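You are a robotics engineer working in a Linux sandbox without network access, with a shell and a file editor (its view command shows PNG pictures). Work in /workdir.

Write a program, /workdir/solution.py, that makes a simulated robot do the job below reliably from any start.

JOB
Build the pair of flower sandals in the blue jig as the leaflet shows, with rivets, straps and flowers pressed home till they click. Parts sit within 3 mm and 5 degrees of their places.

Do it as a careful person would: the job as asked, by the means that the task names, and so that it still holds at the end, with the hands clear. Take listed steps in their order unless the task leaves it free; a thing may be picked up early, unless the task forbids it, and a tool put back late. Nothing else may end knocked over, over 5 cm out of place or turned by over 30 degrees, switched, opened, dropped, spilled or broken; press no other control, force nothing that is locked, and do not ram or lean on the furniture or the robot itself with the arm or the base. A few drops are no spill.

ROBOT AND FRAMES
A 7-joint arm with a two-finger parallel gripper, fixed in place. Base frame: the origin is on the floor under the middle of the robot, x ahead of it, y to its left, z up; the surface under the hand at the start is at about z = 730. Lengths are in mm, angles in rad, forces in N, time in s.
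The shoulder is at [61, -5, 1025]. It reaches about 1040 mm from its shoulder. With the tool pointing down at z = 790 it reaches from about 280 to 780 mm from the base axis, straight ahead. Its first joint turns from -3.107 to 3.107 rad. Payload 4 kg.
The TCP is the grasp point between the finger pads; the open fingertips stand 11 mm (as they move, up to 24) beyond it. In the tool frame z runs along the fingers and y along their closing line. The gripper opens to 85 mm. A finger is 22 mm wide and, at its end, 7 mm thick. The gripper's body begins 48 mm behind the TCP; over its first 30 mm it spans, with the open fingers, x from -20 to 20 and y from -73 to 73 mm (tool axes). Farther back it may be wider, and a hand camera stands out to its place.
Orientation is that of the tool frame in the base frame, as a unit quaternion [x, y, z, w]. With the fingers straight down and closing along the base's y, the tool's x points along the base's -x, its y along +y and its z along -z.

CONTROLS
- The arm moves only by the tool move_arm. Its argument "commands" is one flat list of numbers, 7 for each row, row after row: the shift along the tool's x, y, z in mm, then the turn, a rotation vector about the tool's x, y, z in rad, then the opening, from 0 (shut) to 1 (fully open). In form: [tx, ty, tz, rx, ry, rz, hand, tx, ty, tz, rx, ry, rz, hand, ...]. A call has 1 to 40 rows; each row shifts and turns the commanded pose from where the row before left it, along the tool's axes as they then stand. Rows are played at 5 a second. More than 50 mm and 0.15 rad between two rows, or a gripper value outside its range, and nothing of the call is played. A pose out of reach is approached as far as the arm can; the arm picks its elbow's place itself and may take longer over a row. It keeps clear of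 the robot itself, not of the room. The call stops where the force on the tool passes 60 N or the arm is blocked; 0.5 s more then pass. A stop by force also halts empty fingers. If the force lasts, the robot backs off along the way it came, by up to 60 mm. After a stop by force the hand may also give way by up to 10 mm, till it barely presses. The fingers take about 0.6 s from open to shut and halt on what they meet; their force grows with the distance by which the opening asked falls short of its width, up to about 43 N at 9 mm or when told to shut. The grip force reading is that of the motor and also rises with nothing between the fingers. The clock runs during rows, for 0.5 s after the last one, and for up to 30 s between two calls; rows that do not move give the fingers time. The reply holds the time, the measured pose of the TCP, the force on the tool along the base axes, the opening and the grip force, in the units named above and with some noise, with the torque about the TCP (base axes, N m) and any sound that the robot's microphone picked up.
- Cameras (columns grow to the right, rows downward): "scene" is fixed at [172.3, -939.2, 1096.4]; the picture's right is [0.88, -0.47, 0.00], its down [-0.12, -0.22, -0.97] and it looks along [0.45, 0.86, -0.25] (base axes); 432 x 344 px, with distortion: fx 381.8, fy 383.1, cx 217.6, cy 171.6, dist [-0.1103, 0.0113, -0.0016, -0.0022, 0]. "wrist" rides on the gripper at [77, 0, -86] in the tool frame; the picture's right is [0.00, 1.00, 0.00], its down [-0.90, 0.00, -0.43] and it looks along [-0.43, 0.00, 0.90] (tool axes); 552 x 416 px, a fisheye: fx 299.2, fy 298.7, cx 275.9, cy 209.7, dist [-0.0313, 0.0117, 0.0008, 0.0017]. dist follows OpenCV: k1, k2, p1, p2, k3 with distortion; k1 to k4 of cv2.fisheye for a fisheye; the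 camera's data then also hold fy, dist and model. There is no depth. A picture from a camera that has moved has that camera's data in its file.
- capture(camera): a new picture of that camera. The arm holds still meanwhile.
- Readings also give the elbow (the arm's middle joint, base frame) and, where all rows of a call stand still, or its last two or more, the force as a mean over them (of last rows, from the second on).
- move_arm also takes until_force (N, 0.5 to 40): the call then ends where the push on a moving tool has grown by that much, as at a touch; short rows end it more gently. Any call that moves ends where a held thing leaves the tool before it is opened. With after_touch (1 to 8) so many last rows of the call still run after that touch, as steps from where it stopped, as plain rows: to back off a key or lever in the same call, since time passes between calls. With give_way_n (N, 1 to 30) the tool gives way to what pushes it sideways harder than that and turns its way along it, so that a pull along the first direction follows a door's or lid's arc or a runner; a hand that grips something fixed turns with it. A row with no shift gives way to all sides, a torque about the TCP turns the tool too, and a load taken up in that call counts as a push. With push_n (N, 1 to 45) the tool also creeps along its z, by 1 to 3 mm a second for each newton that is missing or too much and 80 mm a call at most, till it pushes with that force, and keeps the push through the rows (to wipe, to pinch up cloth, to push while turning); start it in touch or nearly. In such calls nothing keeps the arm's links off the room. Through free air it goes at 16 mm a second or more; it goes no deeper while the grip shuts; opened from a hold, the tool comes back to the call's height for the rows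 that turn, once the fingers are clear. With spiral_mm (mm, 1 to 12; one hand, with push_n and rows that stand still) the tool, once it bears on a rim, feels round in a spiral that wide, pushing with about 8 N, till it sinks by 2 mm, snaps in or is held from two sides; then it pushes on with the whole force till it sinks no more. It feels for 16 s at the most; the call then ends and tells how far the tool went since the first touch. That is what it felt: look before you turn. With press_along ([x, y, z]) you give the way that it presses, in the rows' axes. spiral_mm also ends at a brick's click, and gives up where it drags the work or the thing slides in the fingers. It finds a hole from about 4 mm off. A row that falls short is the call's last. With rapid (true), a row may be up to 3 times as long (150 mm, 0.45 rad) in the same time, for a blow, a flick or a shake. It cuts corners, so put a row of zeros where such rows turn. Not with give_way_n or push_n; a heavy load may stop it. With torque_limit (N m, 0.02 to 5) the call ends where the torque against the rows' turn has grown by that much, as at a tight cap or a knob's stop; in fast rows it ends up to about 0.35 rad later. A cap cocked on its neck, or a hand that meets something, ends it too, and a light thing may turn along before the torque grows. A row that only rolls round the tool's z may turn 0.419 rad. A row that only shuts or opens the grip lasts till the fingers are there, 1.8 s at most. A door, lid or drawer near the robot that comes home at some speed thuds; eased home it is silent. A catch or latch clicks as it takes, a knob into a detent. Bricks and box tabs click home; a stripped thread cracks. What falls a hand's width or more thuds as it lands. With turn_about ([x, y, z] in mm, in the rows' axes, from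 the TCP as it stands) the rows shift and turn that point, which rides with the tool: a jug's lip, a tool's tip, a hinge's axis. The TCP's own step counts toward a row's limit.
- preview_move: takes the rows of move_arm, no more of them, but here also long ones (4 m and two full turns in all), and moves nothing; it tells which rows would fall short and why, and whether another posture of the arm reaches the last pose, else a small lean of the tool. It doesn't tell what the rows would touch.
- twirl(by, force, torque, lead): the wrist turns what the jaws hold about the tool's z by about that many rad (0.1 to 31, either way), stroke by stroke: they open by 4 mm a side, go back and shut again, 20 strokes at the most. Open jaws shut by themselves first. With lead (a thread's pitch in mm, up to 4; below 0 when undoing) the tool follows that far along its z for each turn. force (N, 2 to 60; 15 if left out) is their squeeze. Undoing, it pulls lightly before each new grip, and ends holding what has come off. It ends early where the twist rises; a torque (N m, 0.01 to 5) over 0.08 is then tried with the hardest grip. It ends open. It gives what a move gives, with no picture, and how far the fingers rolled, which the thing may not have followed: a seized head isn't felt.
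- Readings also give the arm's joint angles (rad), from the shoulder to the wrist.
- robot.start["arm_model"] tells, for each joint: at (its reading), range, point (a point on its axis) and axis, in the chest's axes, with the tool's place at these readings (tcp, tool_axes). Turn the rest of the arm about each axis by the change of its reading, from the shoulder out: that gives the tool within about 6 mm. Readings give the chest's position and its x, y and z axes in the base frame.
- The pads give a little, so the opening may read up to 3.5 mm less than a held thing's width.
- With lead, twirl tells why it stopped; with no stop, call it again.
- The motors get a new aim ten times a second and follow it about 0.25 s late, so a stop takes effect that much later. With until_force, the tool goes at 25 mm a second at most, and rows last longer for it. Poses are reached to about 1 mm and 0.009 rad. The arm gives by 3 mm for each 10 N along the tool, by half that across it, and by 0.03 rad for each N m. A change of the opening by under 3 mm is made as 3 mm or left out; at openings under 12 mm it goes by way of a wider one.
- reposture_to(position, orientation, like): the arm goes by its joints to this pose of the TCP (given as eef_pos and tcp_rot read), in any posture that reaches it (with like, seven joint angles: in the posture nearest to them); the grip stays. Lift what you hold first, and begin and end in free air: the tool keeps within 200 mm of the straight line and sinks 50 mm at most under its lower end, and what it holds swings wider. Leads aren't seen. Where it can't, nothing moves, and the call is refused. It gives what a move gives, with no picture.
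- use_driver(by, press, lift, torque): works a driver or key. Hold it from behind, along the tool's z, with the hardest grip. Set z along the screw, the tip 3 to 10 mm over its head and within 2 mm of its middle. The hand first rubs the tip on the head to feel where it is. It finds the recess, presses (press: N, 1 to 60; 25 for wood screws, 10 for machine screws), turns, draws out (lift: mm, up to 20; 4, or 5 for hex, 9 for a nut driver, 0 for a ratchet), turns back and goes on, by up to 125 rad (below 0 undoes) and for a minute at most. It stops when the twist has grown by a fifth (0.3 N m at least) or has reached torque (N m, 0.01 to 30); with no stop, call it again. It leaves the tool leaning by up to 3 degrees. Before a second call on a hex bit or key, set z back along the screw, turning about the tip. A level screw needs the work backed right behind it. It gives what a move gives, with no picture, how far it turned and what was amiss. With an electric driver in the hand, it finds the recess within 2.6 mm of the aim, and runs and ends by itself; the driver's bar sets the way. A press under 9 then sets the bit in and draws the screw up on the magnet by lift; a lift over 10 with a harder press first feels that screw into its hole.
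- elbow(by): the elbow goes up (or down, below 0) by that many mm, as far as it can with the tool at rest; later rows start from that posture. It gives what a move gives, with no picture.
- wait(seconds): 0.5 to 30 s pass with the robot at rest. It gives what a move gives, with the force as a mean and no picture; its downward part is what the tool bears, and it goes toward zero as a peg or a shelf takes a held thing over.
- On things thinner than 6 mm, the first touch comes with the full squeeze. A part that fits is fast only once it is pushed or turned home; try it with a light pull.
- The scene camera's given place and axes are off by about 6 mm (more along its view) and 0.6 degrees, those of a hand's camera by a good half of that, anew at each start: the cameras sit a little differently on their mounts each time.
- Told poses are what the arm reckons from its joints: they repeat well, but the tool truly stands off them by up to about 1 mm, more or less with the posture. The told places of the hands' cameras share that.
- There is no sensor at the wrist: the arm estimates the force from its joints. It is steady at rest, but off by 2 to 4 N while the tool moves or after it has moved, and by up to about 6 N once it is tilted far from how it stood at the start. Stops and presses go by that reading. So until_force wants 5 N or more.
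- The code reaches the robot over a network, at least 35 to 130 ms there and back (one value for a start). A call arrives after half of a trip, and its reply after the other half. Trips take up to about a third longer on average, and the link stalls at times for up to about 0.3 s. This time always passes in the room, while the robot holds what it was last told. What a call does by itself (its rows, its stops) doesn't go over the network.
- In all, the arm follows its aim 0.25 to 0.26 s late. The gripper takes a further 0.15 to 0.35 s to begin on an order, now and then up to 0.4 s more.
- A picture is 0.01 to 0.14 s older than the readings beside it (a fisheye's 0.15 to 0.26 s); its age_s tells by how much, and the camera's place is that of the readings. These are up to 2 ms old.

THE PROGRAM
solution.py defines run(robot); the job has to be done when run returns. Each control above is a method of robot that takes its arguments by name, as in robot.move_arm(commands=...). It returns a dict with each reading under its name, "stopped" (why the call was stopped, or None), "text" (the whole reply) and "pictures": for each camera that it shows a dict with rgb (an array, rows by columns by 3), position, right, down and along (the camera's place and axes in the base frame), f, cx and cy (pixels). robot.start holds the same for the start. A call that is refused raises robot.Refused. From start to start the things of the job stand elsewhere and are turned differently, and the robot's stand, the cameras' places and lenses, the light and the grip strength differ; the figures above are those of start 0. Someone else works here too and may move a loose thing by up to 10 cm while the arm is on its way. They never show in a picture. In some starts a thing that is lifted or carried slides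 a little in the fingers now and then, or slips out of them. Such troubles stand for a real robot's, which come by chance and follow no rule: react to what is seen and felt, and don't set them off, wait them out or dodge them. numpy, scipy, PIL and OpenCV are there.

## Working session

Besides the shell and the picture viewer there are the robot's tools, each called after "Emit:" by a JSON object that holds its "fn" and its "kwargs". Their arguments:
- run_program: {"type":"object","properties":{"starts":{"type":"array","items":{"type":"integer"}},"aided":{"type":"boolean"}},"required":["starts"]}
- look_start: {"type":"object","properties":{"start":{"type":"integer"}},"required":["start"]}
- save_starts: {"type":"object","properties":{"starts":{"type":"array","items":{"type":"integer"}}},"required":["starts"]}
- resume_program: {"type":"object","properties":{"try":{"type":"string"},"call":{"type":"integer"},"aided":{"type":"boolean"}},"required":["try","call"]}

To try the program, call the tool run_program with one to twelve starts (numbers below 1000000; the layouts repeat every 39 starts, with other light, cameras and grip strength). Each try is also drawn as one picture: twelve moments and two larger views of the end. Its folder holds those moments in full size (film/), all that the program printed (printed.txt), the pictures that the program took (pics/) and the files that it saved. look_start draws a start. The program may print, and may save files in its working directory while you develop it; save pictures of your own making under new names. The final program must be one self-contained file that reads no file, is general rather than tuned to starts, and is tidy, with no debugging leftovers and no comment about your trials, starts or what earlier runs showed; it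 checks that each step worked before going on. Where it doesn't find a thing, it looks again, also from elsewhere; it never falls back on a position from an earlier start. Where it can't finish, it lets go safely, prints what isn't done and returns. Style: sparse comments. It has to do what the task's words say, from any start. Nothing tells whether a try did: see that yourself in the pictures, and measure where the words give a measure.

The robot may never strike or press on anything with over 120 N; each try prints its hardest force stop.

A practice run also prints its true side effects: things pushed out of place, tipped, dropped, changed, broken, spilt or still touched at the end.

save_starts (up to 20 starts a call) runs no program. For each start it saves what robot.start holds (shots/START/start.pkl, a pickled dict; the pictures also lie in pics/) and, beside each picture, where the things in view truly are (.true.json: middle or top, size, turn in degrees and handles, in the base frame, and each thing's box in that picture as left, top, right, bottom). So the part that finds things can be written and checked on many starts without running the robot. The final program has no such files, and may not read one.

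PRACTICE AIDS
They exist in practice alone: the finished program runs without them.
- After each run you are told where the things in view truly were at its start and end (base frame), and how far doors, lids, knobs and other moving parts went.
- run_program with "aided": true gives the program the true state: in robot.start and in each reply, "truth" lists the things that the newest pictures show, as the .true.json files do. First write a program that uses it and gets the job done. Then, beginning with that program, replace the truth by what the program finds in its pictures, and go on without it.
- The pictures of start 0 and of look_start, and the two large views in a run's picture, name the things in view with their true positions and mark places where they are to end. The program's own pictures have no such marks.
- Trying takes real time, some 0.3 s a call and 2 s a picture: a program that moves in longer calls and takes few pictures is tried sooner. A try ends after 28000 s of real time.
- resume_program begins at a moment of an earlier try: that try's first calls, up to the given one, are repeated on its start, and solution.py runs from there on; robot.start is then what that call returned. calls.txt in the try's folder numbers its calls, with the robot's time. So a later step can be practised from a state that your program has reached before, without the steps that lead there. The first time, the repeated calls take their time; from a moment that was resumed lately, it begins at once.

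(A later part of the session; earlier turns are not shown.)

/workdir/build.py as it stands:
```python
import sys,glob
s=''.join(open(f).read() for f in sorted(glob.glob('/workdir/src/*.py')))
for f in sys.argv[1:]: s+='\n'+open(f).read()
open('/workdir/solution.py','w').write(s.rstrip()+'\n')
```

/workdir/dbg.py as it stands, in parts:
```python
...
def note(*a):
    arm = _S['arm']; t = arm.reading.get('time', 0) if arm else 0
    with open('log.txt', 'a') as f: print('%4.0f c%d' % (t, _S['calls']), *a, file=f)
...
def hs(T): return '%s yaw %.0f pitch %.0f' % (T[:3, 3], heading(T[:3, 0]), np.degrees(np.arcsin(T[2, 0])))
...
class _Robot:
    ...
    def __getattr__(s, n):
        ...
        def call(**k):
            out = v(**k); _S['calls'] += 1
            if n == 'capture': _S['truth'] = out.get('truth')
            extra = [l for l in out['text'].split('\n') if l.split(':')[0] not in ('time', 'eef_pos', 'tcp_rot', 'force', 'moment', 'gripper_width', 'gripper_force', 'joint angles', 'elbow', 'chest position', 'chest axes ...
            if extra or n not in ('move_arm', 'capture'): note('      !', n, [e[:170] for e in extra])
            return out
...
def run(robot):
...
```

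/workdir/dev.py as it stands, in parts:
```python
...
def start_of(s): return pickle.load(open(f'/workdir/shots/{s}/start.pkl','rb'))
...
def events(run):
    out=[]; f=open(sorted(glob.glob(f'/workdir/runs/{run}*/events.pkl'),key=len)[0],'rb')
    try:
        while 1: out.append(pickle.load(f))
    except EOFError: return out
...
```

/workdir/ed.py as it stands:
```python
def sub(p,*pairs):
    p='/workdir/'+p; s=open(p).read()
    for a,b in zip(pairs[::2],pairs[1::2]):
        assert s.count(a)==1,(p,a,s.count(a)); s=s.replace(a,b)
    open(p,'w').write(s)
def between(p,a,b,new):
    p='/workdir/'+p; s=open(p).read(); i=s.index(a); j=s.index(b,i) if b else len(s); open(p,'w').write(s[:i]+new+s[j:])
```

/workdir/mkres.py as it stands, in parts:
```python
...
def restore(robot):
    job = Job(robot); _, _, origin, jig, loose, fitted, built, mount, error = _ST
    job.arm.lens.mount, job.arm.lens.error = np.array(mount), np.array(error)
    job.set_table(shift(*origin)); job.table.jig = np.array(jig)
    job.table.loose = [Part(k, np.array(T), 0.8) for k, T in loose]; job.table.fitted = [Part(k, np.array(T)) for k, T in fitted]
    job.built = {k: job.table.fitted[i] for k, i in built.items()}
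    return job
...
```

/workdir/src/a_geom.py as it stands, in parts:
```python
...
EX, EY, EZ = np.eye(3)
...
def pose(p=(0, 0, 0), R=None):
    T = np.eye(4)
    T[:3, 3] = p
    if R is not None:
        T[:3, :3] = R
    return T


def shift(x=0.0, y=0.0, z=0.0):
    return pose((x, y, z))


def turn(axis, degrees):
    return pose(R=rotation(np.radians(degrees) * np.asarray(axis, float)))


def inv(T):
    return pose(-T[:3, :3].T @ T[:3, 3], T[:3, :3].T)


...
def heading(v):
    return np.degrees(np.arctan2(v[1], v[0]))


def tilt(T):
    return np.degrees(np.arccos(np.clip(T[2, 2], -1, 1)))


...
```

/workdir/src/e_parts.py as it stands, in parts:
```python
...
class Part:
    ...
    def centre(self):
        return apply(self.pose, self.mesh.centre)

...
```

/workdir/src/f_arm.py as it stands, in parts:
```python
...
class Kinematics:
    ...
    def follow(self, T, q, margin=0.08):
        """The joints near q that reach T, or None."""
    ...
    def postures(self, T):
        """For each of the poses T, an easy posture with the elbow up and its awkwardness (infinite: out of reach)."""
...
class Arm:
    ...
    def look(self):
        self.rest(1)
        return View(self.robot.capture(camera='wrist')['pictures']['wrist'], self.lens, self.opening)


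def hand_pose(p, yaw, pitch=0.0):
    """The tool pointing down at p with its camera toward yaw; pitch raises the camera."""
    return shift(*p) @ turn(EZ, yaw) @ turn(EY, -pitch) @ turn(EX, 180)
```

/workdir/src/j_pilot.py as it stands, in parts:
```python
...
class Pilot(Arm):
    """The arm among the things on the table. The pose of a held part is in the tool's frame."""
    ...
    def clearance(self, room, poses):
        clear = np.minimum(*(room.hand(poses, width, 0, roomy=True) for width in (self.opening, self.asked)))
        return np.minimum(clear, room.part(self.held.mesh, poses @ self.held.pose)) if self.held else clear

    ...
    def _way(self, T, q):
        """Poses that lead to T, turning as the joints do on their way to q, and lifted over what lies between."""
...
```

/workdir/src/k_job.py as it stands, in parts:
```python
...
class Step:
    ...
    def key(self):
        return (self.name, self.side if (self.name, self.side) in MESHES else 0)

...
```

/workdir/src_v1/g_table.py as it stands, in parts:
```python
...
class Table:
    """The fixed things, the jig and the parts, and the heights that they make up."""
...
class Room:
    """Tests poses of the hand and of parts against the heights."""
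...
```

```bash
cd /workdir && sed -n 190,235p runs/017_start6/log.txt | cut -c1-260; sed -n '445,480p' runs/017_start6/calls.txt | cut -c1-700; ls runs/017_start6/film; cat runs/017_start6/printed.txt | tail -20
```

```text
 496 c420   lower f8 left -0.6  F[0.8 2.1 2. ] xy[0.1 0. ] w54.3
 497 c421   grip 38.1 of 38.6 f16 off [ 0.5  0.2 -0.5] [-0.2  0.4 -0.1]
 502 c425   held v72 True 0.64 0.65 0.64 0.64 0.64 0.64 0.64 0.64 [ 0.  -0.7 -0.1] [0.2 0.4 0.1] 
 502 c425   work v72 0.64/0.45 [ 0.  -0.7  0.1] [-0.3 -0.3 -0.2] 0.78/0.83 [0.4 0.3 0.3] [ 0.  -0.1  0.2]
 505 c428   settle [-0.2  0.   0.2] [-0.1  0.5 -0.3]
 507 c429   lower f6 left 5.6 STOP F[-0.7 -0.3 -0.8] xy[0.  0.5] w38.1
 510 c433   work v73 0.65/0.57 [ 0.2 -0.2 -0.3] [-0.2 -0.4  0.1] 0.73/0.80 [-0.6  0.   0.3] [-0.   0.  -0.2]
 510 c433   seated True 0.73/0.89 [0.8 1.8 0.5 0. ] 
 514 c437   settle [-0.2  0.4  0.6] [0.1 0.  0.1]
 516 c438   lower f6 left 10.0 STOP F[-0.6 -0.2  0.6] xy[-0.4  0.8] w28.0
 519 c442       ! move_arm ['heard: snap']
 520 c442   pushed [-2.4 -0.2 29.8]
 521 c443   press 47 height -0.0 snaps 1
 521 c443 == STEP left instep strap q [-0.3  0.7 -0.5  1.5  0.4  1.  -0.3] wall 1026
 521 c443  pick ('instep strap', 0) stage [404.9 317.2 767.6] yaw -22 pitch -27 w38 g8 -> [589.1 258.8 760.4] yaw -60 pitch 60
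 530 c449   refit v75 ('instep strap', 0) 0.66 [386.3 324.5 746. ] y157.8 t86.0 moved [ 0.  -0.7  0.7] [-1.1 -1.1  0.8] TRUE [ 0.3  0.1 -0.7] yaw 0 tilt 87/86
 532 c451   lower f8 left -0.7  F[-0.5  1.4 -0.6] xy[-0.6 -0.8] w54.0
 534 c452   grip 38.1 of 37.6 f21 off [-0.1 -1.1 -0.8] [-0.1  0.2  0.2]
 539 c456   held v76 True 0.59 0.60 0.60 0.60 0.58 0.60 0.60 0.60 [ 0.2  0.7 -0. ] [-0.1 -0.5 -0.9] TRUE [ 0.1 -0.5 -0.5] yaw -0 tilt 2/1
 542 c458   lower f8 left 8.4 STOP F[-2.5 -1.3 -0.2] xy[-0.5 -0.3] w38.1
 544 c460  pick ('instep strap', 0) final [599.3 240.  769.3] yaw 120 pitch -0 w38 g8 -> [614.9 104.1 799.3] yaw -2 pitch 0
 554 c466   refit v78 ('instep strap', 0) 0.59 [599.1 236.8 739.8] y119.4 t5.1 moved [-0.2 -3.3  0.7] [-5.1 -0.3 -0.9] TRUE [-0.   1.2 -0.9] yaw 1 tilt 0/5
 559 c468   lower f6 left 1.5  F[ 0.5 -0.6 -1.2] xy[0.7 0.3] w53.2
 560 c469   grip 37.5 of 37.6 f20 off [ 0.3 -0.8  1.8] [-0.5 -0.2  0.2]
 561 c471       ! move_arm ['heard: pop']
 566 c472       ! move_arm ['heard: snap']
 569 c474       ! reposture_to []
 573 c477       ! reposture_to []
 576 c478  TROUBLE the arm did not get there [615. 103. 793.]
 576 c478  PUT BACK
 583 c481   lower f6 left 0.8  F[0.3 0.6 2.2] xy[-0.4 -0.4] w38.1
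 586 c483  pick ('instep strap', 0) final [ 600.6 -130.   769.9] yaw -2 pitch 10 w38 g8 -> [611.1 104.2 799.9] yaw -2 pitch 10
 590 c489   refit v80 ('instep strap', 0) 0.57 [ 607.  -130.9  738.8] y-2.7 t0.0 moved [ 2.5 -0.8 -0.2] [ 0.  0. -1.] TRUE [ 0.  -0.1  0. ] yaw 1 tilt 0/0
 594 c491   lower f6 left -0.3  F[0.1 1.2 0.1] xy[ 0.3 -0.8] w54.0
 595 c492   grip 37.5 of 37.6 f20 off [-0.2 -0.7 -0.4] [-0. -0.  0.]
 599 c496   held v81 True 0.54 0.54 0.52 0.54 0.47 0.46 0.50 0.46 [-0.4  0.3 -0.1] [-0.1 -0.9 -0.3] TRUE [ 0.3  0.  -0.2] yaw 0 tilt 0/1
 599 c496   work v81 0.80/0.45 [-0.5  0.6  0.5] [ 0.3 -0.1 -0.1] 0.29/0.57 [1.  0.4 0.4] [ 0.  -0.  -0.4]
 601 c498   settle [-0.3  0.1  0.5] [ 0.   0.3 -0.1]
 602 c499   lower f6 left 14.9 STOP F[-1.3 -0.4  1. ] xy[ 0.2 -0. ] w37.5
 606 c503   held v82 True 0.55 0.55 0.52 0.55 0.49 0.50 0.52 0.52 [-0.1  0.2 -0.1] [-0.2 -0.2 -0.1] TRUE [ 0.7 -0.3  0.4] yaw 1 tilt 1/0
 606 c503   work v82 0.78/0.47 [0.  0.1 0.2] [ 0.2 -0.1  0. ] 0.28/0.57 [0.5 0.3 0.4] [ 0.  -0.  -0.4]
 609 c507   settle [ 0.1 -0.2  0.6] [-0.  -0.5 -0. ]
 610 c508   lower f6 left 15.2 STOP F[-2.3  1.  -0.3] xy[ 0.  -0.1] w37.5
 613 c512   held v83 True 0.55 0.55 0.53 0.55 0.49 0.47 0.53 0.52 [ 0.   0.1 -0. ] [-0.2 -0.  -0.1] TRUE [ 0.5 -0.1 -0.4] yaw 1 tilt 1/1
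 613 c512   work v83 0.78/0.48 [0.2 0.  0.4] [ 0.3 -0.1  0. ] 0.28/0.58 [0.5 0.4 0.4] [ 0.  -0.  -0.5]
 618 c518   settle [-0.2  0.2  0.4] [-0.1  0.1  0. ]
445 527.6 s move_arm
446 527.6 s capture
447 528.8 s move_arm
448 529.6 s move_arm
449 529.7 s capture
450 530.5 s move_arm
451 532.3 s move_arm
452 533.6 s move_arm
453 534.6 s move_arm
454 538.2 s move_arm
455 539.0 s move_arm
456 539.0 s capture
457 540.0 s move_arm
458 541.8 s move_arm
459 543.1 s move_arm
460 544.5 s move_arm
461 550.8 s move_arm
462 551.5 s move_arm
463 551.6 s capture
464 553.5 s move_arm
465 554.3 s move_arm
466 554.4 s capture
467 556.1 s move_arm
468 558.9 s move_arm
469 560.0 s move_arm
470 561.0 s move_arm
471 565.6 s move_arm
472 567.0 s move_arm
473 568.6 s move_arm
474 570.2 s reposture_to
475 572.0 s move_arm
476 573.4 s move_arm
477 574.3 s reposture_to
478 575.9 s move_arm
479 578.9 s move_arm
480 580.8 s move_arm
00_0s.png
01_44s.png
02_77s.png
03_113s.png
04_164s.png
05_204s.png
06_288s.png
07_356s.png
08_490s.png
09_670s.png
10_744s.png
11_865s.png
Stopped: dev limit. Not done: left instep strap, right instep strap, left toe strap, right toe strap, left flower, right flower.
fitted 14 t 864 wall 2023 ['arm did not get there']
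```

```bash
cd /workdir && cat dev.py mkres.py sv.py; ls shots/6; ls runs/017_start6/pics | head -5; ls runs/017_start6/pics | wc -l
```

```text
import glob,pickle,sys,os,json,time
def srcs(upto='z'):
    return [f for f in sorted(glob.glob('/workdir/src/*.py')) if os.path.basename(f)[0]<=upto]
for f in srcs(os.environ.get('UPTO','z')): exec(compile(open(f).read(),f,'exec'))
def start_of(s): return pickle.load(open(f'/workdir/shots/{s}/start.pkl','rb'))
def pkl_view(f,lens,opening=85.3):
    d=pickle.load(open(f,'rb')); return View(d['pictures']['wrist'],lens,d.get('opening',opening))
def grid(ims,nc,out):
    ims=list(ims)
    while len(ims)%nc: ims.append(ims[0]*0)
    cv2.imwrite(out,np.vstack([np.hstack(ims[i:i+nc]) for i in range(0,len(ims),nc)]))
def crop(v,ctr,half,n=380,pts=(),text=''):
    c=v.project(np.array(ctr,float)); D=np.linalg.norm(ctr-v.camera[:3,3]); h=half/D*v.focal[0]; k=n/2/h
    M=np.array([[-k,0,n/2+k*c[0]],[0,-k,n/2+k*c[1]]])
    im=cv2.warpAffine(np.clip(v.rgb,0,255).astype(np.uint8)[...,::-1],M,(n,n),flags=cv2.INTER_CUBIC)
    for uv,col in pts:
        for q in np.asarray(uv).reshape(-1,2)@M[:,:2].T+M[:,2]:
            if np.abs(q).max()<3000: cv2.circle(im,(int(q[0]*16),int(q[1]*16)),16,col,-1,cv2.LINE_AA,4)
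    cv2.putText(im,text,(4,16),0,.5,(0,255,255),1)
    return im
def outline(v,mesh,T):
    i,_,_=mesh.edges_from(apply(inv(T),v.camera[:3,3])); uv=v.project(apply(T,mesh.P[i])); return uv[v.shows(uv)]
np.set_printoptions(precision=2,suppress=True,linewidth=170)

RUNS={s:f'/workdir/runs/{"010" if s<5 else "011"}_start{s}' for s in [0,2,3,4]+list(range(5,17))}
def load_run(s):
    L=Lens(pickle.load(open(RUNS[s]+'/start.pkl','rb'))); D=[pickle.load(open(f'{RUNS[s]}/v{n}.pkl','rb')) for n in range(1,14)]
    truth={}
    for d in D:
        for t in d['truth']: truth[t['name'],tuple(t['centre'])]=t
    return L,[View(d['pictures']['wrist'],L,d['opening']) for d in D],list(truth.values())
def load_cal(s):
    L,V,truth=load_run(s); L.error,J=pickle.load(open('/workdir/cal.pkl','rb'))[s]
    for v in V: v.free=v._free_of_hand()
    return L,V,truth,J
def tname(k): return {'rivet':'sole rivet','cushion':'heel cushion','flower':'flower button'}.get(k[0]) or {1:'left ',-1:'right ',0:''}[k[1]]+k[0]

class _L: pass
def events(run):
    out=[]; f=open(sorted(glob.glob(f'/workdir/runs/{run}*/events.pkl'),key=len)[0],'rb')
    try:
        while 1: out.append(pickle.load(f))
    except EOFError: return out
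def ev_view(run,n,lens=None,E=None):
    e=[e for e in (E or events(run)) if e[0]=='view' and e[1]==n][0]; v=View.__new__(View)
    _,v.n,v.tool,v.opening,v.focal,v.centre,v.dist,m,err=e
    if lens is None:
        lens=_L(); lens.mount=m; st=[x for x in (E or events(run)) if x[0]=='state']; lens.error=st[-1][8] if st and not np.any(err[:3,3]) else err
    v.lens=lens; v.rgb=cv2.imread(sorted(glob.glob(f'/workdir/runs/{run}*/v{n:03d}.jpg'),key=len)[0])[...,::-1].astype(np.float32).copy(); v.size=np.array(v.rgb.shape[1::-1]); v.free=v._free_of_hand(); return v
# python3 mkres.py run call  -> res.py: restore(job) gives the state logged at or before that call
import sys,pickle,base64,glob
f=open(f'/workdir/runs/{sys.argv[1]}/events.pkl','rb'); E=[]
try:
    while 1: E.append(pickle.load(f))
except EOFError: pass
S=[e for e in E if e[0]=='state' and e[1]<=int(sys.argv[2])][-1]
import numpy as np
def plain(x):
    if isinstance(x,np.ndarray): return x.tolist()
    if isinstance(x,(list,tuple)): return type(x)(plain(y) for y in x)
    if isinstance(x,dict): return {k:plain(v) for k,v in x.items()}
    return x
print('state at call',S[1],'fitted',len(S[5]))
open('/workdir/res.py','w').write(f'_ST = {plain(S)!r}\n'+'''
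def restore(robot):
    job = Job(robot); _, _, origin, jig, loose, fitted, built, mount, error = _ST
    job.arm.lens.mount, job.arm.lens.error = np.array(mount), np.array(error)
    job.set_table(shift(*origin)); job.table.jig = np.array(jig)
    job.table.loose = [Part(k, np.array(T), 0.8) for k, T in loose]; job.table.fitted = [Part(k, np.array(T)) for k, T in fitted]
    job.built = {k: job.table.fitted[i] for k, i in built.items()}
    return job
def go_on(robot, count=99):
    job = restore(robot); steps = leaflet()[len(job.table.fitted):][:count]
    try:
        while steps:
            job.do(steps[0]); steps.pop(0)
    except (GiveUp, Trouble) as why: print('Stopped', why)
    job.stand_clear()
''')
# python3 sv.py size ncols run:n[,n..][:half] ...   overlays of the logged fits
from dev import *
ims=[]; size=int(sys.argv[1])
COL={'held':(255,0,0),'jig':(0,255,0),'below':(0,0,255),'seated':(255,0,255),'refit':(255,0,0),'stock':(255,0,0)}
for a in sys.argv[3:]:
    run,ns,*half=a.split(':'); run=run.replace('_','_start')+'/'; run=run[:-1]; E=pickle_events=None
    d=glob.glob(f'/workdir/runs/{run}')[0]; E=[]; f=open(d+'/events.pkl','rb')
    try:
        while 1: E.append(pickle.load(f))
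    except EOFError: pass
    for n in map(int,ns.split(',')):
        v=ev_view(run,n,None,E); F=[e for e in E if e[0]=='fit' and n in e[4]]; F=[e for e in F if e[1] not in ('jig','below')]+[e for e in F if e[1] in ('jig','below')]
        pts=[(outline(v,MESHES[e[2]] if e[2] else JIG,e[3])[::1+(e[1] in ('jig','below'))],COL[e[1]]) for e in F if not os.environ.get('BARE')]
        if F: m=MESHES[F[0][2]] if F[0][2] else JIG; ctr=apply(F[0][3],m.centre); h=m.radius*1.15+10
        else: ctr=apply(v.camera,(0,0,200)); h=130
        ims.append(crop(v,ctr,float(half[0]) if half else h,size,pts,f'{run[4:]} v{n} '+(f'{F[0][1]} {F[0][5]:.2f}' if F else '')))
grid(ims,int(sys.argv[2]),'/tmp/m.png')
pics
start.pkl
000_scene.json
000_scene.png
000_wrist.json
000_wrist.png
004_wrist.json
226
```

```bash
cd /workdir && cat src/a_geom.py src/c_view.py src/d_fit.py
```

```text
"""Builds the pair of flower sandals in the jig, guided by the hand camera."""
import contextlib
import copy
import dataclasses
import functools
import itertools

import cv2
import numpy as np
from scipy import ndimage
from scipy.interpolate import CubicSpline
from scipy.optimize import least_squares
from scipy.spatial.transform import Rotation

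EX, EY, EZ = np.eye(3)


# ---------------------------------------------------------------- poses

def unit(v):
    v = np.asarray(v, float)
    return v / np.maximum(np.linalg.norm(v, axis=-1, keepdims=True), 1e-12)


def cross(a, b):
    return a[..., [1, 2, 0]] * b[..., [2, 0, 1]] - a[..., [2, 0, 1]] * b[..., [1, 2, 0]]


def rotation(w):
    angle = np.sqrt(np.dot(w, w))
    if angle < 1e-12:
        return np.eye(3)
    x, y, z = np.asarray(w) / angle
    K = np.array([[0, -z, y], [z, 0, -x], [-y, x, 0]])
    return np.eye(3) + np.sin(angle) * K + (1 - np.cos(angle)) * K @ K


def rotations(axis, angles):
    K = np.cross(np.eye(3), axis)
    angles = np.asarray(angles, float)[..., None, None]
    return np.eye(3) + np.sin(angles) * K + (1 - np.cos(angles)) * (K @ K)


def rotvec(R):
    return Rotation.from_matrix(R).as_rotvec()


def pose(p=(0, 0, 0), R=None):
    T = np.eye(4)
    T[:3, 3] = p
    if R is not None:
        T[:3, :3] = R
    return T


def shift(x=0.0, y=0.0, z=0.0):
    return pose((x, y, z))


def turn(axis, degrees):
    return pose(R=rotation(np.radians(degrees) * np.asarray(axis, float)))


def inv(T):
    return pose(-T[:3, :3].T @ T[:3, 3], T[:3, :3].T)


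def apply(T, P):
    return np.asarray(P, float) @ T[:3, :3].T + T[:3, 3]


def nudge(T, d):
    """T shifted by d[:3] and turned about its own origin by d[3:], in outer axes."""
    return pose(T[:3, 3] + d[:3], rotation(d[3:]) @ T[:3, :3])


def gap(A, B):
    """The nudge that takes A to B."""
    return np.r_[B[:3, 3] - A[:3, 3], rotvec(B[:3, :3] @ A[:3, :3].T)]


def apart(A, B):
    d = gap(A, B)
    return np.linalg.norm(d[:3]), np.degrees(np.linalg.norm(d[3:]))


def heading(v):
    return np.degrees(np.arctan2(v[1], v[0]))


def tilt(T):
    return np.degrees(np.arccos(np.clip(T[2, 2], -1, 1)))


def bearing(degrees):
    return np.array([np.cos(np.radians(degrees)), np.sin(np.radians(degrees)), 0.0])


# ---------------------------------------------------------------- pictures

class View:
    """A picture of the hand camera, with the tool's pose at that moment."""

    def __init__(self, picture, lens, opening):
        self.lens = lens
        self.focal = np.array([picture['f'], picture['fy']])
        self.centre = np.array([picture['cx'], picture['cy']])
        self.dist = np.asarray(picture['dist'], float)
        self.tool = lens.told(picture) @ inv(lens.mount)
        self.opening = opening
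        self.rgb = cv2.GaussianBlur(np.asarray(picture['rgb'], np.float32), (0, 0), 0.6)
        self.size = np.array(self.rgb.shape[1::-1])
        self.free = self._free_of_hand()

    @property
    def camera(self):
        return self.tool @ self.lens.mount @ self.lens.error

    def _pixels(self, C):
        r = np.hypot(C[..., 0], C[..., 1]) + 1e-9
        t = np.arctan2(r, C[..., 2])
        k, t2 = self.dist, t * t
        scale = t * (1 + t2 * (k[0] + t2 * (k[1] + t2 * (k[2] + t2 * k[3])))) / r
        return C[..., :2] * scale[..., None] * self.focal + self.centre

    def project(self, P):
        return self._pixels(apply(inv(self.camera), P))

    def _free_of_hand(self):
        """For each pixel: 0 shows nothing, 1 only what is between the fingers, 2 anything."""
        free = np.zeros(self.size[::-1], np.uint8)
        cv2.circle(free, tuple(int(c) for c in self.centre), int(1.02 * self.focal[0]), 2, -1)
        to_camera = inv(self.lens.mount @ self.lens.error)
        for box, level in hand_outline(self.opening):
            corners = self._pixels(apply(to_camera, box))
            cv2.fillConvexPoly(free, cv2.convexHull(np.round(corners).astype(np.int32)), level)
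        return cv2.erode(free, np.ones((5, 5), np.uint8), borderValue=0)

    def shows(self, uv, level=2):
        u, v = np.moveaxis(np.clip(np.round(uv), 0, self.size - 1).astype(int), -1, 0)
        return self.free[v, u] >= level

    def level(self, P):
        Q = apply(inv(self.tool), P)
        between = (np.abs(Q[:, 1]) < self.opening / 2 + 0.5) & (Q[:, 0] > -13) & (Q[:, 2] < fingertip(self.opening) + 12)
        return np.where(between, 1, 2)

    @property
    def eye(self):
        return self.camera[:3, 3]

    def sample(self, uv):
        flat = uv.reshape(-1, 2).astype(np.float32)
        n = len(flat)
        flat = np.vstack([flat, np.zeros((-n % 512 + 512, 2), np.float32)]).reshape(-1, 512, 2)
        out = cv2.remap(self.rgb, flat, None, cv2.INTER_LINEAR, borderMode=cv2.BORDER_REPLICATE)
        return out.reshape(-1, 3)[:n].reshape(*uv.shape[:-1], 3)


class Lens:
    """Where the hand camera sits on the tool: as told, and the error found by calibration."""

    def __init__(self, start):
        tool = pose(start['eef_pos'], Rotation.from_quat(start['tcp_rot']).as_matrix())
        self.mount = inv(tool) @ self.told(start['pictures']['wrist'])
        self.error = np.eye(4)

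    @staticmethod
    def told(picture):
        axes = np.array([picture['right'], picture['down'], picture['along']], float).T
        return pose(picture['position'], Rotation.from_matrix(axes).as_matrix())


def box_points(x, y, z, n=4):
    return np.array(list(itertools.product(*(np.linspace(*r, n) for r in (x, y, z)))))


def fingertip(opening):
    """How far the fingertips stand beyond the TCP."""
    return np.interp(opening, [0, 8.4, 21.3, 42.1, 64, 85.3], [24, 24, 23.4, 21.2, 17.2, 11])


def hand_outline(opening):
    h, tip = opening / 2, fingertip(opening)
    boxes = []
    for s in (1, -1):
        boxes += [(box_points((-11, 11), (s * h, s * (h + 7.5)), (tip - 38, tip - 1)), 1),
                  (box_points((-8, 8), (s * (h + 6), s * (h + 14)), (tip - 45, tip - 7)), 1),
                  (box_points((-13, 13), (s * h, s * (h + 21)), (tip - 70, tip - 42)), 1),
                  (np.vstack([box_points((-13, 13), (s * (h + 12), s * (h + 31)), (tip - 60, tip - 48)),
                              box_points((-13, 13), (s * 14, s * (h / 2 + 50)), (-78, -68))]), 1)]
    return boxes + [(box_points((-20, 20), (-38, 38), (-78, -60), 7), 0)]


# ---------------------------------------------------------------- fitting edges

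class Sight:
    """The edge points of a posed mesh that one view shows."""

    def __init__(self, view, mesh, T, screens=()):
        eye = apply(inv(T), view.eye)
        index, f1, f2 = mesh.edges_from(eye)
        P = apply(T, mesh.P[index])
        level = view.level(P)
        keep = view.shows(view.project(P), level)
        for other, U in screens:
            keep &= ~other.hides(apply(inv(U), view.eye), apply(inv(U), P))
        self.share = mesh.weight[index][keep].sum() / max(mesh.weight[index].sum(), 1e-6)
        self.view, self.mesh, self.index, self.level = view, mesh, index[keep], level[keep, None]
        self.lit = mesh.brighter_side(index, f1, f2, T[2, :3])[keep, None]
        self.tinted = np.where((f1 * f2 < 0)[keep, None], np.sign(f1)[keep, None], self.lit)
        ray = unit(eye - mesh.P[self.index])
        self.weight = mesh.weight[self.index] * np.linalg.norm(cross(ray, mesh.tangent[self.index]), axis=1)

    def _lay(self, T):
        """Places, pixels, pixel normals (away from the first face) and their gradients."""
        P = apply(T, self.mesh.P[self.index])
        uv = self.view.project(P[None] + 0.1 * np.vstack([np.zeros(3), np.eye(3)])[:, None])
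        J = (uv[1:] - uv[0]) / 0.1
        t = unit(np.einsum('knc,nk->nc', J, self.mesh.tangent[self.index] @ T[:3, :3].T))
        n = np.c_[-t[:, 1], t[:, 0]]
        return P, uv[0], n, np.einsum('knc,nc->nk', J, n)

    def _profile(self, uv, n, reach):
        """Edge strength (0 to 1) and raw slope across each point, every half pixel."""
        steps = np.arange(-2 * reach - 2, 2 * reach + 3) / 2
        spots = uv[:, None] + steps[None, :, None] * n[:, None]
        side = 0.8 * np.c_[n[:, 1], -n[:, 0]][:, None]
        colour = (self.view.sample(spots + side) + self.view.sample(spots - side)) / 2
        change = colour[:, 4:] - colour[:, :-4]
        slope = np.linalg.norm(change, axis=2)
        level = np.linalg.norm(colour[:, 4:] + colour[:, :-4], axis=2) / 2
        contrast = slope / (0.1 * np.minimum(level, 220) + 7)
        wrong_way = (change[..., 0] + change[..., 2]) * self.lit > 0
        strength = contrast ** 2 / (1 + contrast ** 2) * np.where(wrong_way, 0.3, 1)
        if self.mesh.tint is not None:
            hue = np.log(colour + 15) @ self.mesh.tint
            fade = np.maximum((hue[:, :-4] - hue[:, 4:]) * self.tinted / 0.1, 0)
            strength = np.maximum(strength, fade ** 2 / (1 + fade ** 2))
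        return strength * self.view.shows(spots[:, 2:-2], self.level), slope, steps[2:-2]

    def measure(self, T, sigma):
        P, uv, n, grad = self._lay(T)
        strength, slope, steps = self._profile(uv, n, int(np.ceil(2.5 * sigma + 1)))
        a, b, c = slope[:, :-2], slope[:, 1:-1], slope[:, 2:]
        offset = steps[1:-1] + 0.25 * np.clip((a - c) / np.minimum(a - 2 * b + c, -1e-6), -1, 1)
        merit = strength[:, 1:-1] * ((b >= a) & (b > c)) * np.exp(-0.5 * (offset / sigma) ** 2)
        best = merit.argmax(1)
        rows = np.arange(len(best))
        return P, grad, offset[rows, best], merit[rows, best]


class Fit:
    """Refines the pose T of a mesh against views; spread is how far it may lie from T (mm, rad).

    A riding pose is in the tool's frame. The score is the share of the expected outline that is there."""

    def __init__(self, mesh, T, views, spread, sigmas=(4, 3, 2, 1.5, 1.2, 1), prior=None, screens=(), riding=False):
        prior = T if prior is None else prior
        stiff = np.diag(1 / np.asarray(spread, float) ** 2) if np.ndim(spread) == 1 else np.linalg.inv(spread)
        frames = [v.tool if riding else np.eye(4) for v in views]
        sights, self.info = [], np.zeros((6, 6))
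        for k, sigma in enumerate(sigmas):
            if k % 2 == 0:
                sights = [(Sight(v, mesh, F @ T, screens), F) for v, F in zip(views, frames)]
                sights = [(s, F) for s, F in sights if len(s.index) > 3]
            for _ in range(2):
                self.info, pull = np.zeros((6, 6)), stiff @ gap(T, prior)
                for sight, F in sights:
                    P, grad, offset, merit = sight.measure(F @ T, sigma)
                    grad, P = grad @ F[:3, :3], apply(inv(F), P)
                    J = np.c_[grad, cross(P - T[:3, 3], grad)]
                    w = merit * sight.weight / sigma ** 2
                    self.info += J.T @ (J * w[:, None])
                    pull += J.T @ (w * offset)
                T = nudge(T, np.linalg.solve(self.info + stiff, pull))
        total = sum(s.weight.sum() for s, _ in sights) + 1e-6
        self.pose = T
        self.score = sum(s.measure(F @ T, 1.2)[3] @ s.weight for s, F in sights) / total
        self.share = max([s.share for s, _ in sights], default=0)
        self.length = total * mesh.spacing / max(sum(s.share for s, _ in sights), 0.3)


# ---------------------------------------------------------------- searching

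class Template:
    """The edges that a mesh resting as given shows from above, with the direction in which they brighten."""

    def __init__(self, mesh, rest, symmetry=360, count=70):
        self.mesh, self.rest = mesh, rest
        index, f1, f2 = mesh.edges_from(apply(inv(self.rest), (0, 0, 400)))
        lit = mesh.brighter_side(index, f1, f2, rest[2, :3])
        tangent = mesh.tangent[index] @ rest[:3, :3].T
        weight = mesh.weight[index] * np.hypot(tangent[:, 0], tangent[:, 1]) * np.abs(lit)
        total = np.cumsum(weight)
        count = min(count, int(total[-1]))
        pick = np.searchsorted(total, (np.arange(count) + 0.5) * total[-1] / count)
        self.points = apply(self.rest, mesh.P[index[pick]])
        self.angles = np.arctan2(tangent[pick, 1], tangent[pick, 0]) + lit[pick] * np.pi / 2
        self.yaws = np.linspace(0, symmetry, int(np.ceil(np.radians(symmetry) * mesh.radius / 5)), endpoint=False)


class Relief:
    """Edge strength by direction on level planes, averaged over views: the planes that things reach stay sharp."""
    BINS, STEP = 16, 4.0

    def __init__(self, views, low, high, cell=2.0):
        self.views, self.low, self.cell = views, np.asarray(low, float), cell
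        x, y = (np.arange(a, b, cell) for a, b in zip(low, high))
        self.xy = np.stack(np.meshgrid(x, y, indexing='ij'), -1)
        self.layers = {}

    def layer(self, z):
        k = int(round(z / self.STEP))
        if k not in self.layers:
            P = np.dstack([self.xy, np.full(self.xy.shape[:2], k * self.STEP)])
            total, weights = np.zeros((self.BINS, *P.shape[:2]), np.float32), np.zeros(P.shape[:2], np.float32)
            for view in self.views:
                uv, ray = view.project(P), view.eye - P
                far = np.linalg.norm(ray, axis=2)
                weight = ndimage.minimum_filter(view.shows(uv), 3) * (np.maximum(ray[..., 2], 0) / far) ** 4 * (200 / far) ** 2
                if weight.any():
                    box = ndimage.find_objects((weight > 0).astype(np.uint8))[0]
                    sharp = view.focal[0] / np.min(far) * self.cell
                    total[(slice(None), *box)] += self._responses(view, uv[box], sharp) * weight[box].astype(np.float32)
                    weights += weight
            self.layers[k] = (total / (weights + 0.02) * 255).astype(np.uint8)
        return self.layers[k]

    def _responses(self, view, uv, pixels):
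        red = cv2.GaussianBlur(np.ascontiguousarray(view.rgb[..., 0]), (0, 0), 0.25 * pixels)
        level = np.log(cv2.remap(red, uv.astype(np.float32), None, cv2.INTER_LINEAR) + 25)
        gx, gy = cv2.Sobel(level, -1, 0, 1) / 4, cv2.Sobel(level, -1, 1, 0) / 4
        square = gx * gx + gy * gy + 1e-9
        strength, size = square / (square + 0.15 ** 2), np.sqrt(square)
        out = []
        for angle in np.arange(self.BINS) * 2 * np.pi / self.BINS:
            along = np.maximum((gx * float(np.cos(angle)) + gy * float(np.sin(angle))) / size, 0) ** 2
            response = strength * along * along
            out.append(cv2.addWeighted(cv2.dilate(response, np.ones((3, 3))), 0.6, response, 0.4, 0))
        return np.array(out)

    def _scan(self, template, floor, box, yaws):
        """The best match of the template at each cell of the box, and the yaw that gives it."""
        start, stop = np.array([(b.start, b.stop) for b in box]).T
        best, turned = 0, np.zeros(stop - start, np.float32)
        for yaw in yaws:
            P = apply(turn(EZ, yaw), template.points)
            bins = np.round((template.angles + np.radians(yaw)) * self.BINS / (2 * np.pi)).astype(int) % self.BINS
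            steps = np.round(P[:, :2] / self.cell).astype(int)
            total = np.zeros(stop - start, np.uint16)
            for (i, j), (k, m), z, b in zip((start + steps).tolist(), (stop + steps).tolist(), P[:, 2], bins):
                source = self.layer(floor + z)[b, max(i, 0):max(k, 0), max(j, 0):max(m, 0)]
                i, j = max(-i, 0), max(-j, 0)
                total[i:i + source.shape[0], j:j + source.shape[1]] += source
            turned[total > best] = yaw
            best = np.maximum(best, total)
        return best / (255 * len(template.points)), turned

    def matches(self, template, floor, allowed, least, most, yaws=None):
        """The best separate matches among the allowed cells, as (strength, pose)."""
        if not allowed.any():
            return []
        box = ndimage.find_objects(allowed.astype(np.uint8))[0]
        strength, turned = self._scan(template, floor, box, template.yaws if yaws is None else yaws)
        strength *= allowed[box]
        size = int(0.6 * template.mesh.radius / self.cell) * 2 + 1
        peaks = np.argwhere((strength >= ndimage.maximum_filter(strength, size)) & (strength > least))
        peaks = sorted(map(tuple, peaks), key=lambda p: -strength[p])[:most]
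        return [(strength[p], shift(*self.xy[box][p], floor) @ turn(EZ, turned[p]) @ template.rest) for p in peaks]
```

```bash
cd /workdir && cat > t16.py <<'E'
from dev import *
E=events('017_start6')
S=[e for e in E if e[0]=='state' and e[1]<=471][-1]
_, _, origin, jig, loose, fitted, built, mount, error = S
class R: pass
r=R(); r.start=start_of(6)
arm=Pilot(r); t=Table(shift(*origin)); t.jig=jig; arm.table=t
t.loose=[Part(k,T) for k,T in loose]; t.fitted=[Part(k,T) for k,T in fitted]
ref=[e for e in E if e[0]=='fit' and e[1]=='refit' and 78 in e[4]][0]
print([ (p.key,p.centre.round()) for p in t.loose])
p=[p for p in t.loose if p.key[0]=='instep strap' and p.centre[1]>300][0]; t.loose.remove(p)
v=[e for e in E if e[0]=='view' and e[1]==78][0]
print(v[2])
P=ref[3]; print(P)
G=inv(shift(599.3,240,769.3)@turn(EZ,0))  # placeholder
tool=P@inv(shift(599.3,240,739)@turn(EZ,120.3))@hand_pose((599.3,240,769.3),120)
tool=shift(z=1.8)@tool
arm.held=Part(p.key,inv(tool)@P)
aim=shift(z=14)@tool; arm.aim=aim
q=arm.kin.postures(aim[None])[0][0]; q=arm.kin.follow(aim,q); print(q)
arm.reading=dict(r.start); arm.reading.update({'joint angles':q,'gripper_width':37.5}); arm.asked=33
goal=hand_pose((614.9,104.1,799.3),-2); T=shift(z=16)@goal
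easy=arm.kin.postures(goal[None])[0][0]; easy=arm.kin.follow(T,easy); print(easy)
way=arm._way(T,easy); room=Room(t)
for W in way: print(W[:3,3],'yaw %.0f'%heading(W[:3,0]),'tilt %.1f'%(180-tilt(W)),arm.clearance(room,W[None]))
print([(p.key,p.centre.round()) for p in t.fitted])
E
python3 t16.py
```

```text
[(('toe strap', 0), array([491., -49., 748.])), (('toe strap', 0), array([505., 225., 756.])), (('instep strap', 0), array([ 391., -133.,  745.])), (('flower', 0), array([ 405., -184.,  744.])), (('flower', 0), array([466., 284., 744.])), (('instep strap', 0), array([408., 316., 746.]))]
[[ -0.5    0.86  -0.   599.59]
 [  0.86   0.5    0.01 239.83]
 [  0.01   0.    -1.   803.34]
 [  0.     0.     0.     1.  ]]
[[ -0.49  -0.87  -0.   599.11]
 [  0.87  -0.49   0.09 236.76]
 [ -0.08   0.04   1.   739.82]
 [  0.     0.     0.     1.  ]]
[ 0.46  0.94 -0.    1.23  0.1   1.01  1.57]
[ 0.18  0.83 -0.    1.37  0.    0.94 -0.22]
[598.97 239.47 785.79] yaw 119 tilt 5.1 [13.67]
[601.11 230.52 787.74] yaw 111 tilt 4.8 [15.81]
[603.1  221.56 789.7 ] yaw 103 tilt 4.4 [17.95]
[604.93 212.6  791.65] yaw 95 tilt 4.1 [20.07]
[606.41 204.74 793.35] yaw 88 tilt 3.8 [21.81]
[607.76 196.89 795.06] yaw 81 tilt 3.5 [23.44]
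[609.   189.03 796.77] yaw 74 tilt 3.2 [25.08]
[610.12 181.17 798.47] yaw 67 tilt 2.9 [24.15]
[611.12 173.32 800.18] yaw 60 tilt 2.6 [15.61]
[612.01 165.47 812.46] yaw 53 tilt 2.3 [27.46]
[612.78 157.62 822.77] yaw 46 tilt 2.0 [16.77]
[613.43 149.78 822.95] yaw 39 tilt 1.7 [14.]
[613.96 141.95 822.96] yaw 32 tilt 1.4 [14.01]
[614.38 134.13 822.99] yaw 25 tilt 1.1 [14.02]
[614.68 126.32 823.04] yaw 18 tilt 0.8 [14.03]
[614.86 118.53 823.37] yaw 11 tilt 0.5 [14.01]
[614.93 110.75 823.32] yaw 4 tilt 0.2 [14.05]
[614.9  104.1  823.24] yaw -2 tilt 0.0 [14.05]
[614.9  104.1  823.24] yaw -2 tilt 0.0 [14.05]
[614.9 104.1 815.3] yaw -2 tilt 0.0 [6.11]
[(('outsole', 1), array([620., 101., 769.])), (('outsole', -1), array([620.,   8., 769.])), (('midsole', 1), array([621., 101., 765.])), (('midsole', -1), array([621.,   8., 765.])), (('footbed', 1), array([621., 102., 773.])), (('footbed', -1), array([621.,   8., 773.])), (('cushion', 0), array([581., 101., 779.])), (('cushion', 0), array([581.,   7., 779.])), (('rivet', 0), array([581., 101., 785.])), (('rivet', 0), array([581.,   7., 785.])), (('rivet', 0), array([654., 102., 781.])), (('rivet', 0), array([654.,   7., 781.])), (('heel strap', 0), array([574., 103., 789.])), (('heel strap', 0), array([574.,   7., 789.]))]
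```

```bash
cd /workdir && python3 - <<'E'
from ed import *
sub('dbg.py',"""            extra = [l for l""","""            with open('moves.txt', 'a') as f:
                if 'eef_pos' in out:
                    T = pose(out['eef_pos'], Rotation.from_quat(out['tcp_rot']).as_matrix())
                    print(_S['calls'], '%.1f' % out['time'], n, len(k.get('commands', ())) // 7, {a: b for a, b in k.items() if a != 'commands'} or '', hs(T), 'F', np.array(out['force']), 'w', out['gripper_width'], out['gripper_force'], 'q', np.array2string(np.array(out['joint angles']), precision=2), out['stopped'] or '', file=f)
            extra = [l for l""")
E
python3 mkres.py 017_start6 470
cat > xp.py <<'E'
def custom(robot):
    job = restore(robot); arm, t = job.arm, job.table
    p = [p for p in t.loose if p.key[0] == 'instep strap' and p.centre[1] > 300][0]; t.loose.remove(p)
    P = shift(599.1, 236.8, 739.8) @ pose(R=Rotation.from_matrix([[-0.49,-0.87,0],[0.87,-0.49,0.09],[-0.08,0.04,1]]).as_matrix())
    arm.held = Part(p.key, inv(arm.tool) @ shift(z=14) @ P); arm.held_width = arm.opening; arm.asked = 32.9
    print(hs(arm.tool), arm.joints, arm.force)
    goal = hand_pose((614.9, 104.1, 799.3), -2); T = shift(z=16) @ goal
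    easy = arm.kin.postures(goal[None])[0][0]; easy = arm.kin.follow(T, easy)
    way = arm._way(T, easy)
    for W in way: note(hs(W))
    arm.run(way)
    print(arm.reading['text'])
    arm.look()
    cv2.imwrite('scene.png', robot.capture(camera='scene')['pictures']['scene']['rgb'][..., ::-1])
E
python3 build.py dbg.py res.py xp.py
```

```text
state at call 443 fitted 14
```

Emit:
{"fn": "resume_program", "kwargs": {"try": "017_start6", "call": 470, "aided": true}}

```text
start 6: the program ran to its end; ended at 570 s after 6 calls; force stops 0; side effects: none; picture: runs/018_start6/film.png
truly, at the start (base frame, mm): left outsole middle [635.0, 225.0, 755.0], turned -90.0 degrees; left midsole middle [635.0, 325.0, 743.0], turned -90.0 degrees; left footbed middle [597.0, 490.0, 743.0], turned -14.0 degrees; heel cushion middle [420.0, 110.0, 749.0], turned -90.0 degrees; right outsole middle [635.0, -115.0, 755.0], turned -90.0 degrees; right midsole middle [635.0, -215.0, 743.0], turned -90.0 degrees; right footbed middle [623.0, -387.0, 743.0], turned 60.0 degrees; heel cushion middle [420.0, 0.0, 749.0], turned -90.0 degrees; sole rivet middle [471.0, -10.0, 743.0], turned -120.0 degrees; sole rivet middle [427.0, 70.0, 743.0], turned -115.0 degrees; toe strap middle [505.0, 225.0, 758.0], turned -90.0 degrees; flower button middle [466.0, 283.0, 745.0], turned 155.0 degrees; instep strap middle [408.0, 316.0, 747.0], turned 68.0 degrees; heel strap middle [489.0, 409.0, 759.0], turned 158.0 degrees; sole rivet middle [489.0, 149.0, 743.0], turned -69.0 degrees; sole rivet middle [473.0, -152.0, 743.0], turned 3.0 degrees
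truly, at the end (base frame, mm): left outsole middle [616.0, 96.0, 783.0], turned 154.0 degrees; left midsole middle [617.0, 92.0, 783.0], turned 153.0 degrees; left footbed middle [614.0, 100.0, 782.0], turned 160.0 degrees; right outsole middle [621.0, 8.0, 769.0], turned -89.0 degrees; right midsole middle [622.0, 7.0, 765.0], turned -90.0 degrees; right footbed middle [622.0, 8.0, 773.0], turned -90.0 degrees; heel cushion middle [581.0, 7.0, 779.0], turned -94.0 degrees; sole rivet middle [581.0, 7.0, 785.0], turned -148.0 degrees; toe strap middle [505.0, 225.0, 758.0], turned -90.0 degrees; flower button middle [466.0, 283.0, 745.0], turned 155.0 degrees; instep strap middle [599.0, 158.0, 755.0], turned 60.0 degrees; heel strap middle [564.0, 98.0, 778.0], turned 160.0 degrees; sole rivet middle [655.0, 8.0, 781.0], turned -117.0 degrees; toe strap middle [491.0, -50.0, 748.0], turned 9.0 degrees; flower button middle [405.0, -185.0, 745.0], turned -22.0 degrees; instep strap middle [391.0, -134.0, 747.0], turned -100.0 degrees
[599.3 239.8 785.9] yaw 120 pitch -4 [ 0.2  1.1 -0.7  1.2  0.7  1.2  1.2] [ 1.2 -0.4  0. ]
time: 565.7
eef_pos: [620.0, 102.2, 829.1]
tcp_rot: [1.0, -0.019, 0.016, 0.006]
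force: [0.0, -2.3, 18.4]
moment: [-0.53, -0.44, 0.13]
gripper_width: 39.2
gripper_force: 26.5
joint angles: [0.037, 0.826, -0.281, 1.367, 0.276, 0.96, -0.424]
elbow: [367.9, 6.0, 1311.0]
joints allow a turn about the tool's z of: [3.491, -4.014]
chest position: [-0.2, -0.1, 1024.9]
chest axes: [[1.0, 0.0, 0.0003], [0.0, 1.0, 0.0001], [-0.0003, -0.0001, 1.0]]
heard: pop
fitted 14 t 570 wall 955 ['part left fingers']
```

```bash
cd /workdir && cat runs/018_start6/log.txt runs/018_start6/moves.txt; ls runs/018_start6 runs/018_start6/film; python3 - <<'E'
import cv2,numpy as np
a=cv2.imread('/workdir/runs/018_start6/v001.jpg'); b=cv2.imread('/workdir/runs/018_start6/scene.png')
b=cv2.resize(b,None,fx=416/344,fy=416/344)
cv2.imwrite('/tmp/m.png',np.hstack([a,b[:416]]))
E
```

```text
 561 c0 [599.3 239.8 785.9] yaw 120 pitch -4
 561 c0 [597.  231.9 787.7] yaw 113 pitch -4
 561 c0 [595.2 224.  789.6] yaw 106 pitch -5
 561 c0 [593.7 216.  791.4] yaw 99 pitch -5
 561 c0 [592.7 207.9 793.2] yaw 91 pitch -5
 561 c0 [592.1 199.8 795.1] yaw 84 pitch -5
 561 c0 [591.9 191.6 796.9] yaw 77 pitch -5
 561 c0 [592.2 183.4 798.8] yaw 69 pitch -5
 561 c0 [593.  175.1 800.6] yaw 61 pitch -5
 561 c0 [594.2 166.8 812.5] yaw 54 pitch -5
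 561 c0 [595.8 158.3 823.1] yaw 46 pitch -5
 561 c0 [597.9 149.8 843.9] yaw 38 pitch -4
 561 c0 [600.5 141.  847.1] yaw 30 pitch -3
 561 c0 [603.5 132.2 844. ] yaw 22 pitch -3
 561 c0 [606.3 124.6 826.5] yaw 15 pitch -2
 561 c0 [609.4 116.9 844.7] yaw 9 pitch -1
 561 c0 [612.8 108.9 844.7] yaw 2 pitch -0
 561 c0 [614.9 104.1 823.6] yaw -2 pitch 0
 561 c0 [614.9 104.1 823.6] yaw -2 pitch 0
 561 c0 [614.9 104.1 815.3] yaw -2 pitch 0
 561 c1       ! move_arm ['heard: pop']
 566 c2       ! move_arm ['heard: snap']
 570 c6  TROUBLE the part left the fingers [556.  50. 859.]
1 565.7 move_arm 20  [620.  102.2 829.1] yaw -2 pitch 2 F [ 0.  -2.3 18.4] w 39.2 26.5 q [ 0.04  0.83 -0.28  1.37  0.28  0.96 -0.42] 
2 566.5 move_arm 1  [619.8 101.3 827.5] yaw -2 pitch 2 F [ 0.3 -2.9 16.8] w 39.2 26.7 q [ 0.04  0.83 -0.28  1.36  0.28  0.96 -0.42] 
5 568.5 move_arm 5  [553.2  49.2 867.9] yaw 5 pitch 17 F [-1.5 -0.2 -0.6] w 85.1 0.0 q [-0.18  0.52 -0.38  1.92  0.45  0.47 -0.42] 
6 569.8 move_arm 1  [553.3  49.3 868. ] yaw 5 pitch 17 F [-1.5 -0.1 -0.4] w 82.0 0.1 q [-0.18  0.52 -0.38  1.92  0.45  0.47 -0.42] 
runs/018_start6:
calls.txt
events.pkl
film
film.png
log.txt
moves.txt
pics
printed.txt
scene.png
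solution.py
v001.jpg

runs/018_start6/film:
00_0s.png
01_30s.png
02_56s.png
03_96s.png
04_121s.png
05_153s.png
06_194s.png
07_243s.png
08_304s.png
09_395s.png
10_490s.png
11_570s.png
```

View /tmp/m.png

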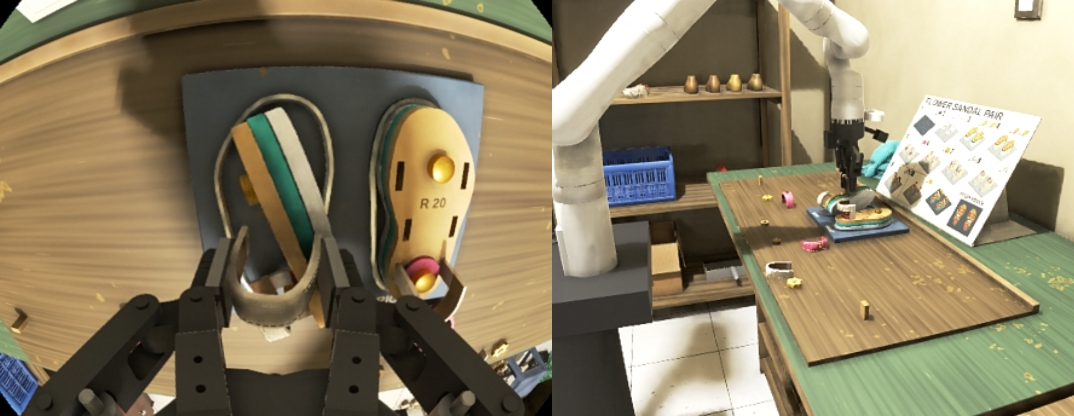

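```bash
cd /workdir && python3 - <<'E'
from ed import *
between('xp.py',"    for W in way: note","    cv2.imwrite","""    arm.run(way[:9])
    for W in way[9:]:
        arm.run([W]); note(hs(W), '|', hs(arm.tool), arm.force, arm.opening); arm.look()
""")
E
cat xp.py | tail -6; python3 build.py dbg.py res.py xp.py
```

```text
    easy = arm.kin.postures(goal[None])[0][0]; easy = arm.kin.follow(T, easy)
    way = arm._way(T, easy)
    arm.run(way[:9])
    for W in way[9:]:
        arm.run([W]); note(hs(W), '|', hs(arm.tool), arm.force, arm.opening); arm.look()
    cv2.imwrite('scene.png', robot.capture(camera='scene')['pictures']['scene']['rgb'][..., ::-1])
```

Emit:
{"fn": "resume_program", "kwargs": {"try": "017_start6", "call": 470}}

```text
start 6: the program ran to its end; ended at 584 s after 37 calls; force stops 0; side effects: none; picture: runs/019_start6/film.png
truly, at the start (base frame, mm): left outsole middle [635.0, 225.0, 755.0], turned -90.0 degrees; left midsole middle [635.0, 325.0, 743.0], turned -90.0 degrees; left footbed middle [597.0, 490.0, 743.0], turned -14.0 degrees; heel cushion middle [420.0, 110.0, 749.0], turned -90.0 degrees; right outsole middle [635.0, -115.0, 755.0], turned -90.0 degrees; right midsole middle [635.0, -215.0, 743.0], turned -90.0 degrees; right footbed middle [623.0, -387.0, 743.0], turned 60.0 degrees; heel cushion middle [420.0, 0.0, 749.0], turned -90.0 degrees; sole rivet middle [471.0, -10.0, 743.0], turned -120.0 degrees; sole rivet middle [427.0, 70.0, 743.0], turned -115.0 degrees; toe strap middle [505.0, 225.0, 758.0], turned -90.0 degrees; flower button middle [466.0, 283.0, 745.0], turned 155.0 degrees; instep strap middle [408.0, 316.0, 747.0], turned 68.0 degrees; heel strap middle [489.0, 409.0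, 759.0], turned 158.0 degrees; sole rivet middle [489.0, 149.0, 743.0], turned -69.0 degrees; sole rivet middle [473.0, -152.0, 743.0], turned 3.0 degrees
truly, at the end (base frame, mm): left outsole middle [615.0, 97.0, 783.0], turned 159.0 degrees; left midsole middle [617.0, 93.0, 783.0], turned 157.0 degrees; left footbed middle [613.0, 101.0, 782.0], turned 164.0 degrees; right outsole middle [621.0, 8.0, 769.0], turned -89.0 degrees; right midsole middle [622.0, 7.0, 765.0], turned -90.0 degrees; right footbed middle [622.0, 8.0, 773.0], turned -90.0 degrees; heel cushion middle [581.0, 7.0, 779.0], turned -94.0 degrees; sole rivet middle [581.0, 7.0, 785.0], turned -148.0 degrees; toe strap middle [505.0, 225.0, 758.0], turned -90.0 degrees; flower button middle [466.0, 283.0, 745.0], turned 155.0 degrees; instep strap middle [596.0, 120.0, 774.0], turned -160.0 degrees; heel strap middle [564.0, 97.0, 778.0], turned 164.0 degrees; sole rivet middle [655.0, 8.0, 781.0], turned -117.0 degrees; toe strap middle [491.0, -50.0, 748.0], turned 9.0 degrees; flower button middle [405.0, -185.0, 745.0], turned -22.0 degrees; instep strap middle [391.0, -134.0, 747.0], turned -100.0 degrees
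[599.3 239.8 785.9] yaw 120 pitch -4 [ 0.2  1.1 -0.7  1.2  0.7  1.2  1.2] [ 1.2 -0.4  0. ]
fitted 14 t 584 wall 80 ['part left fingers']
```

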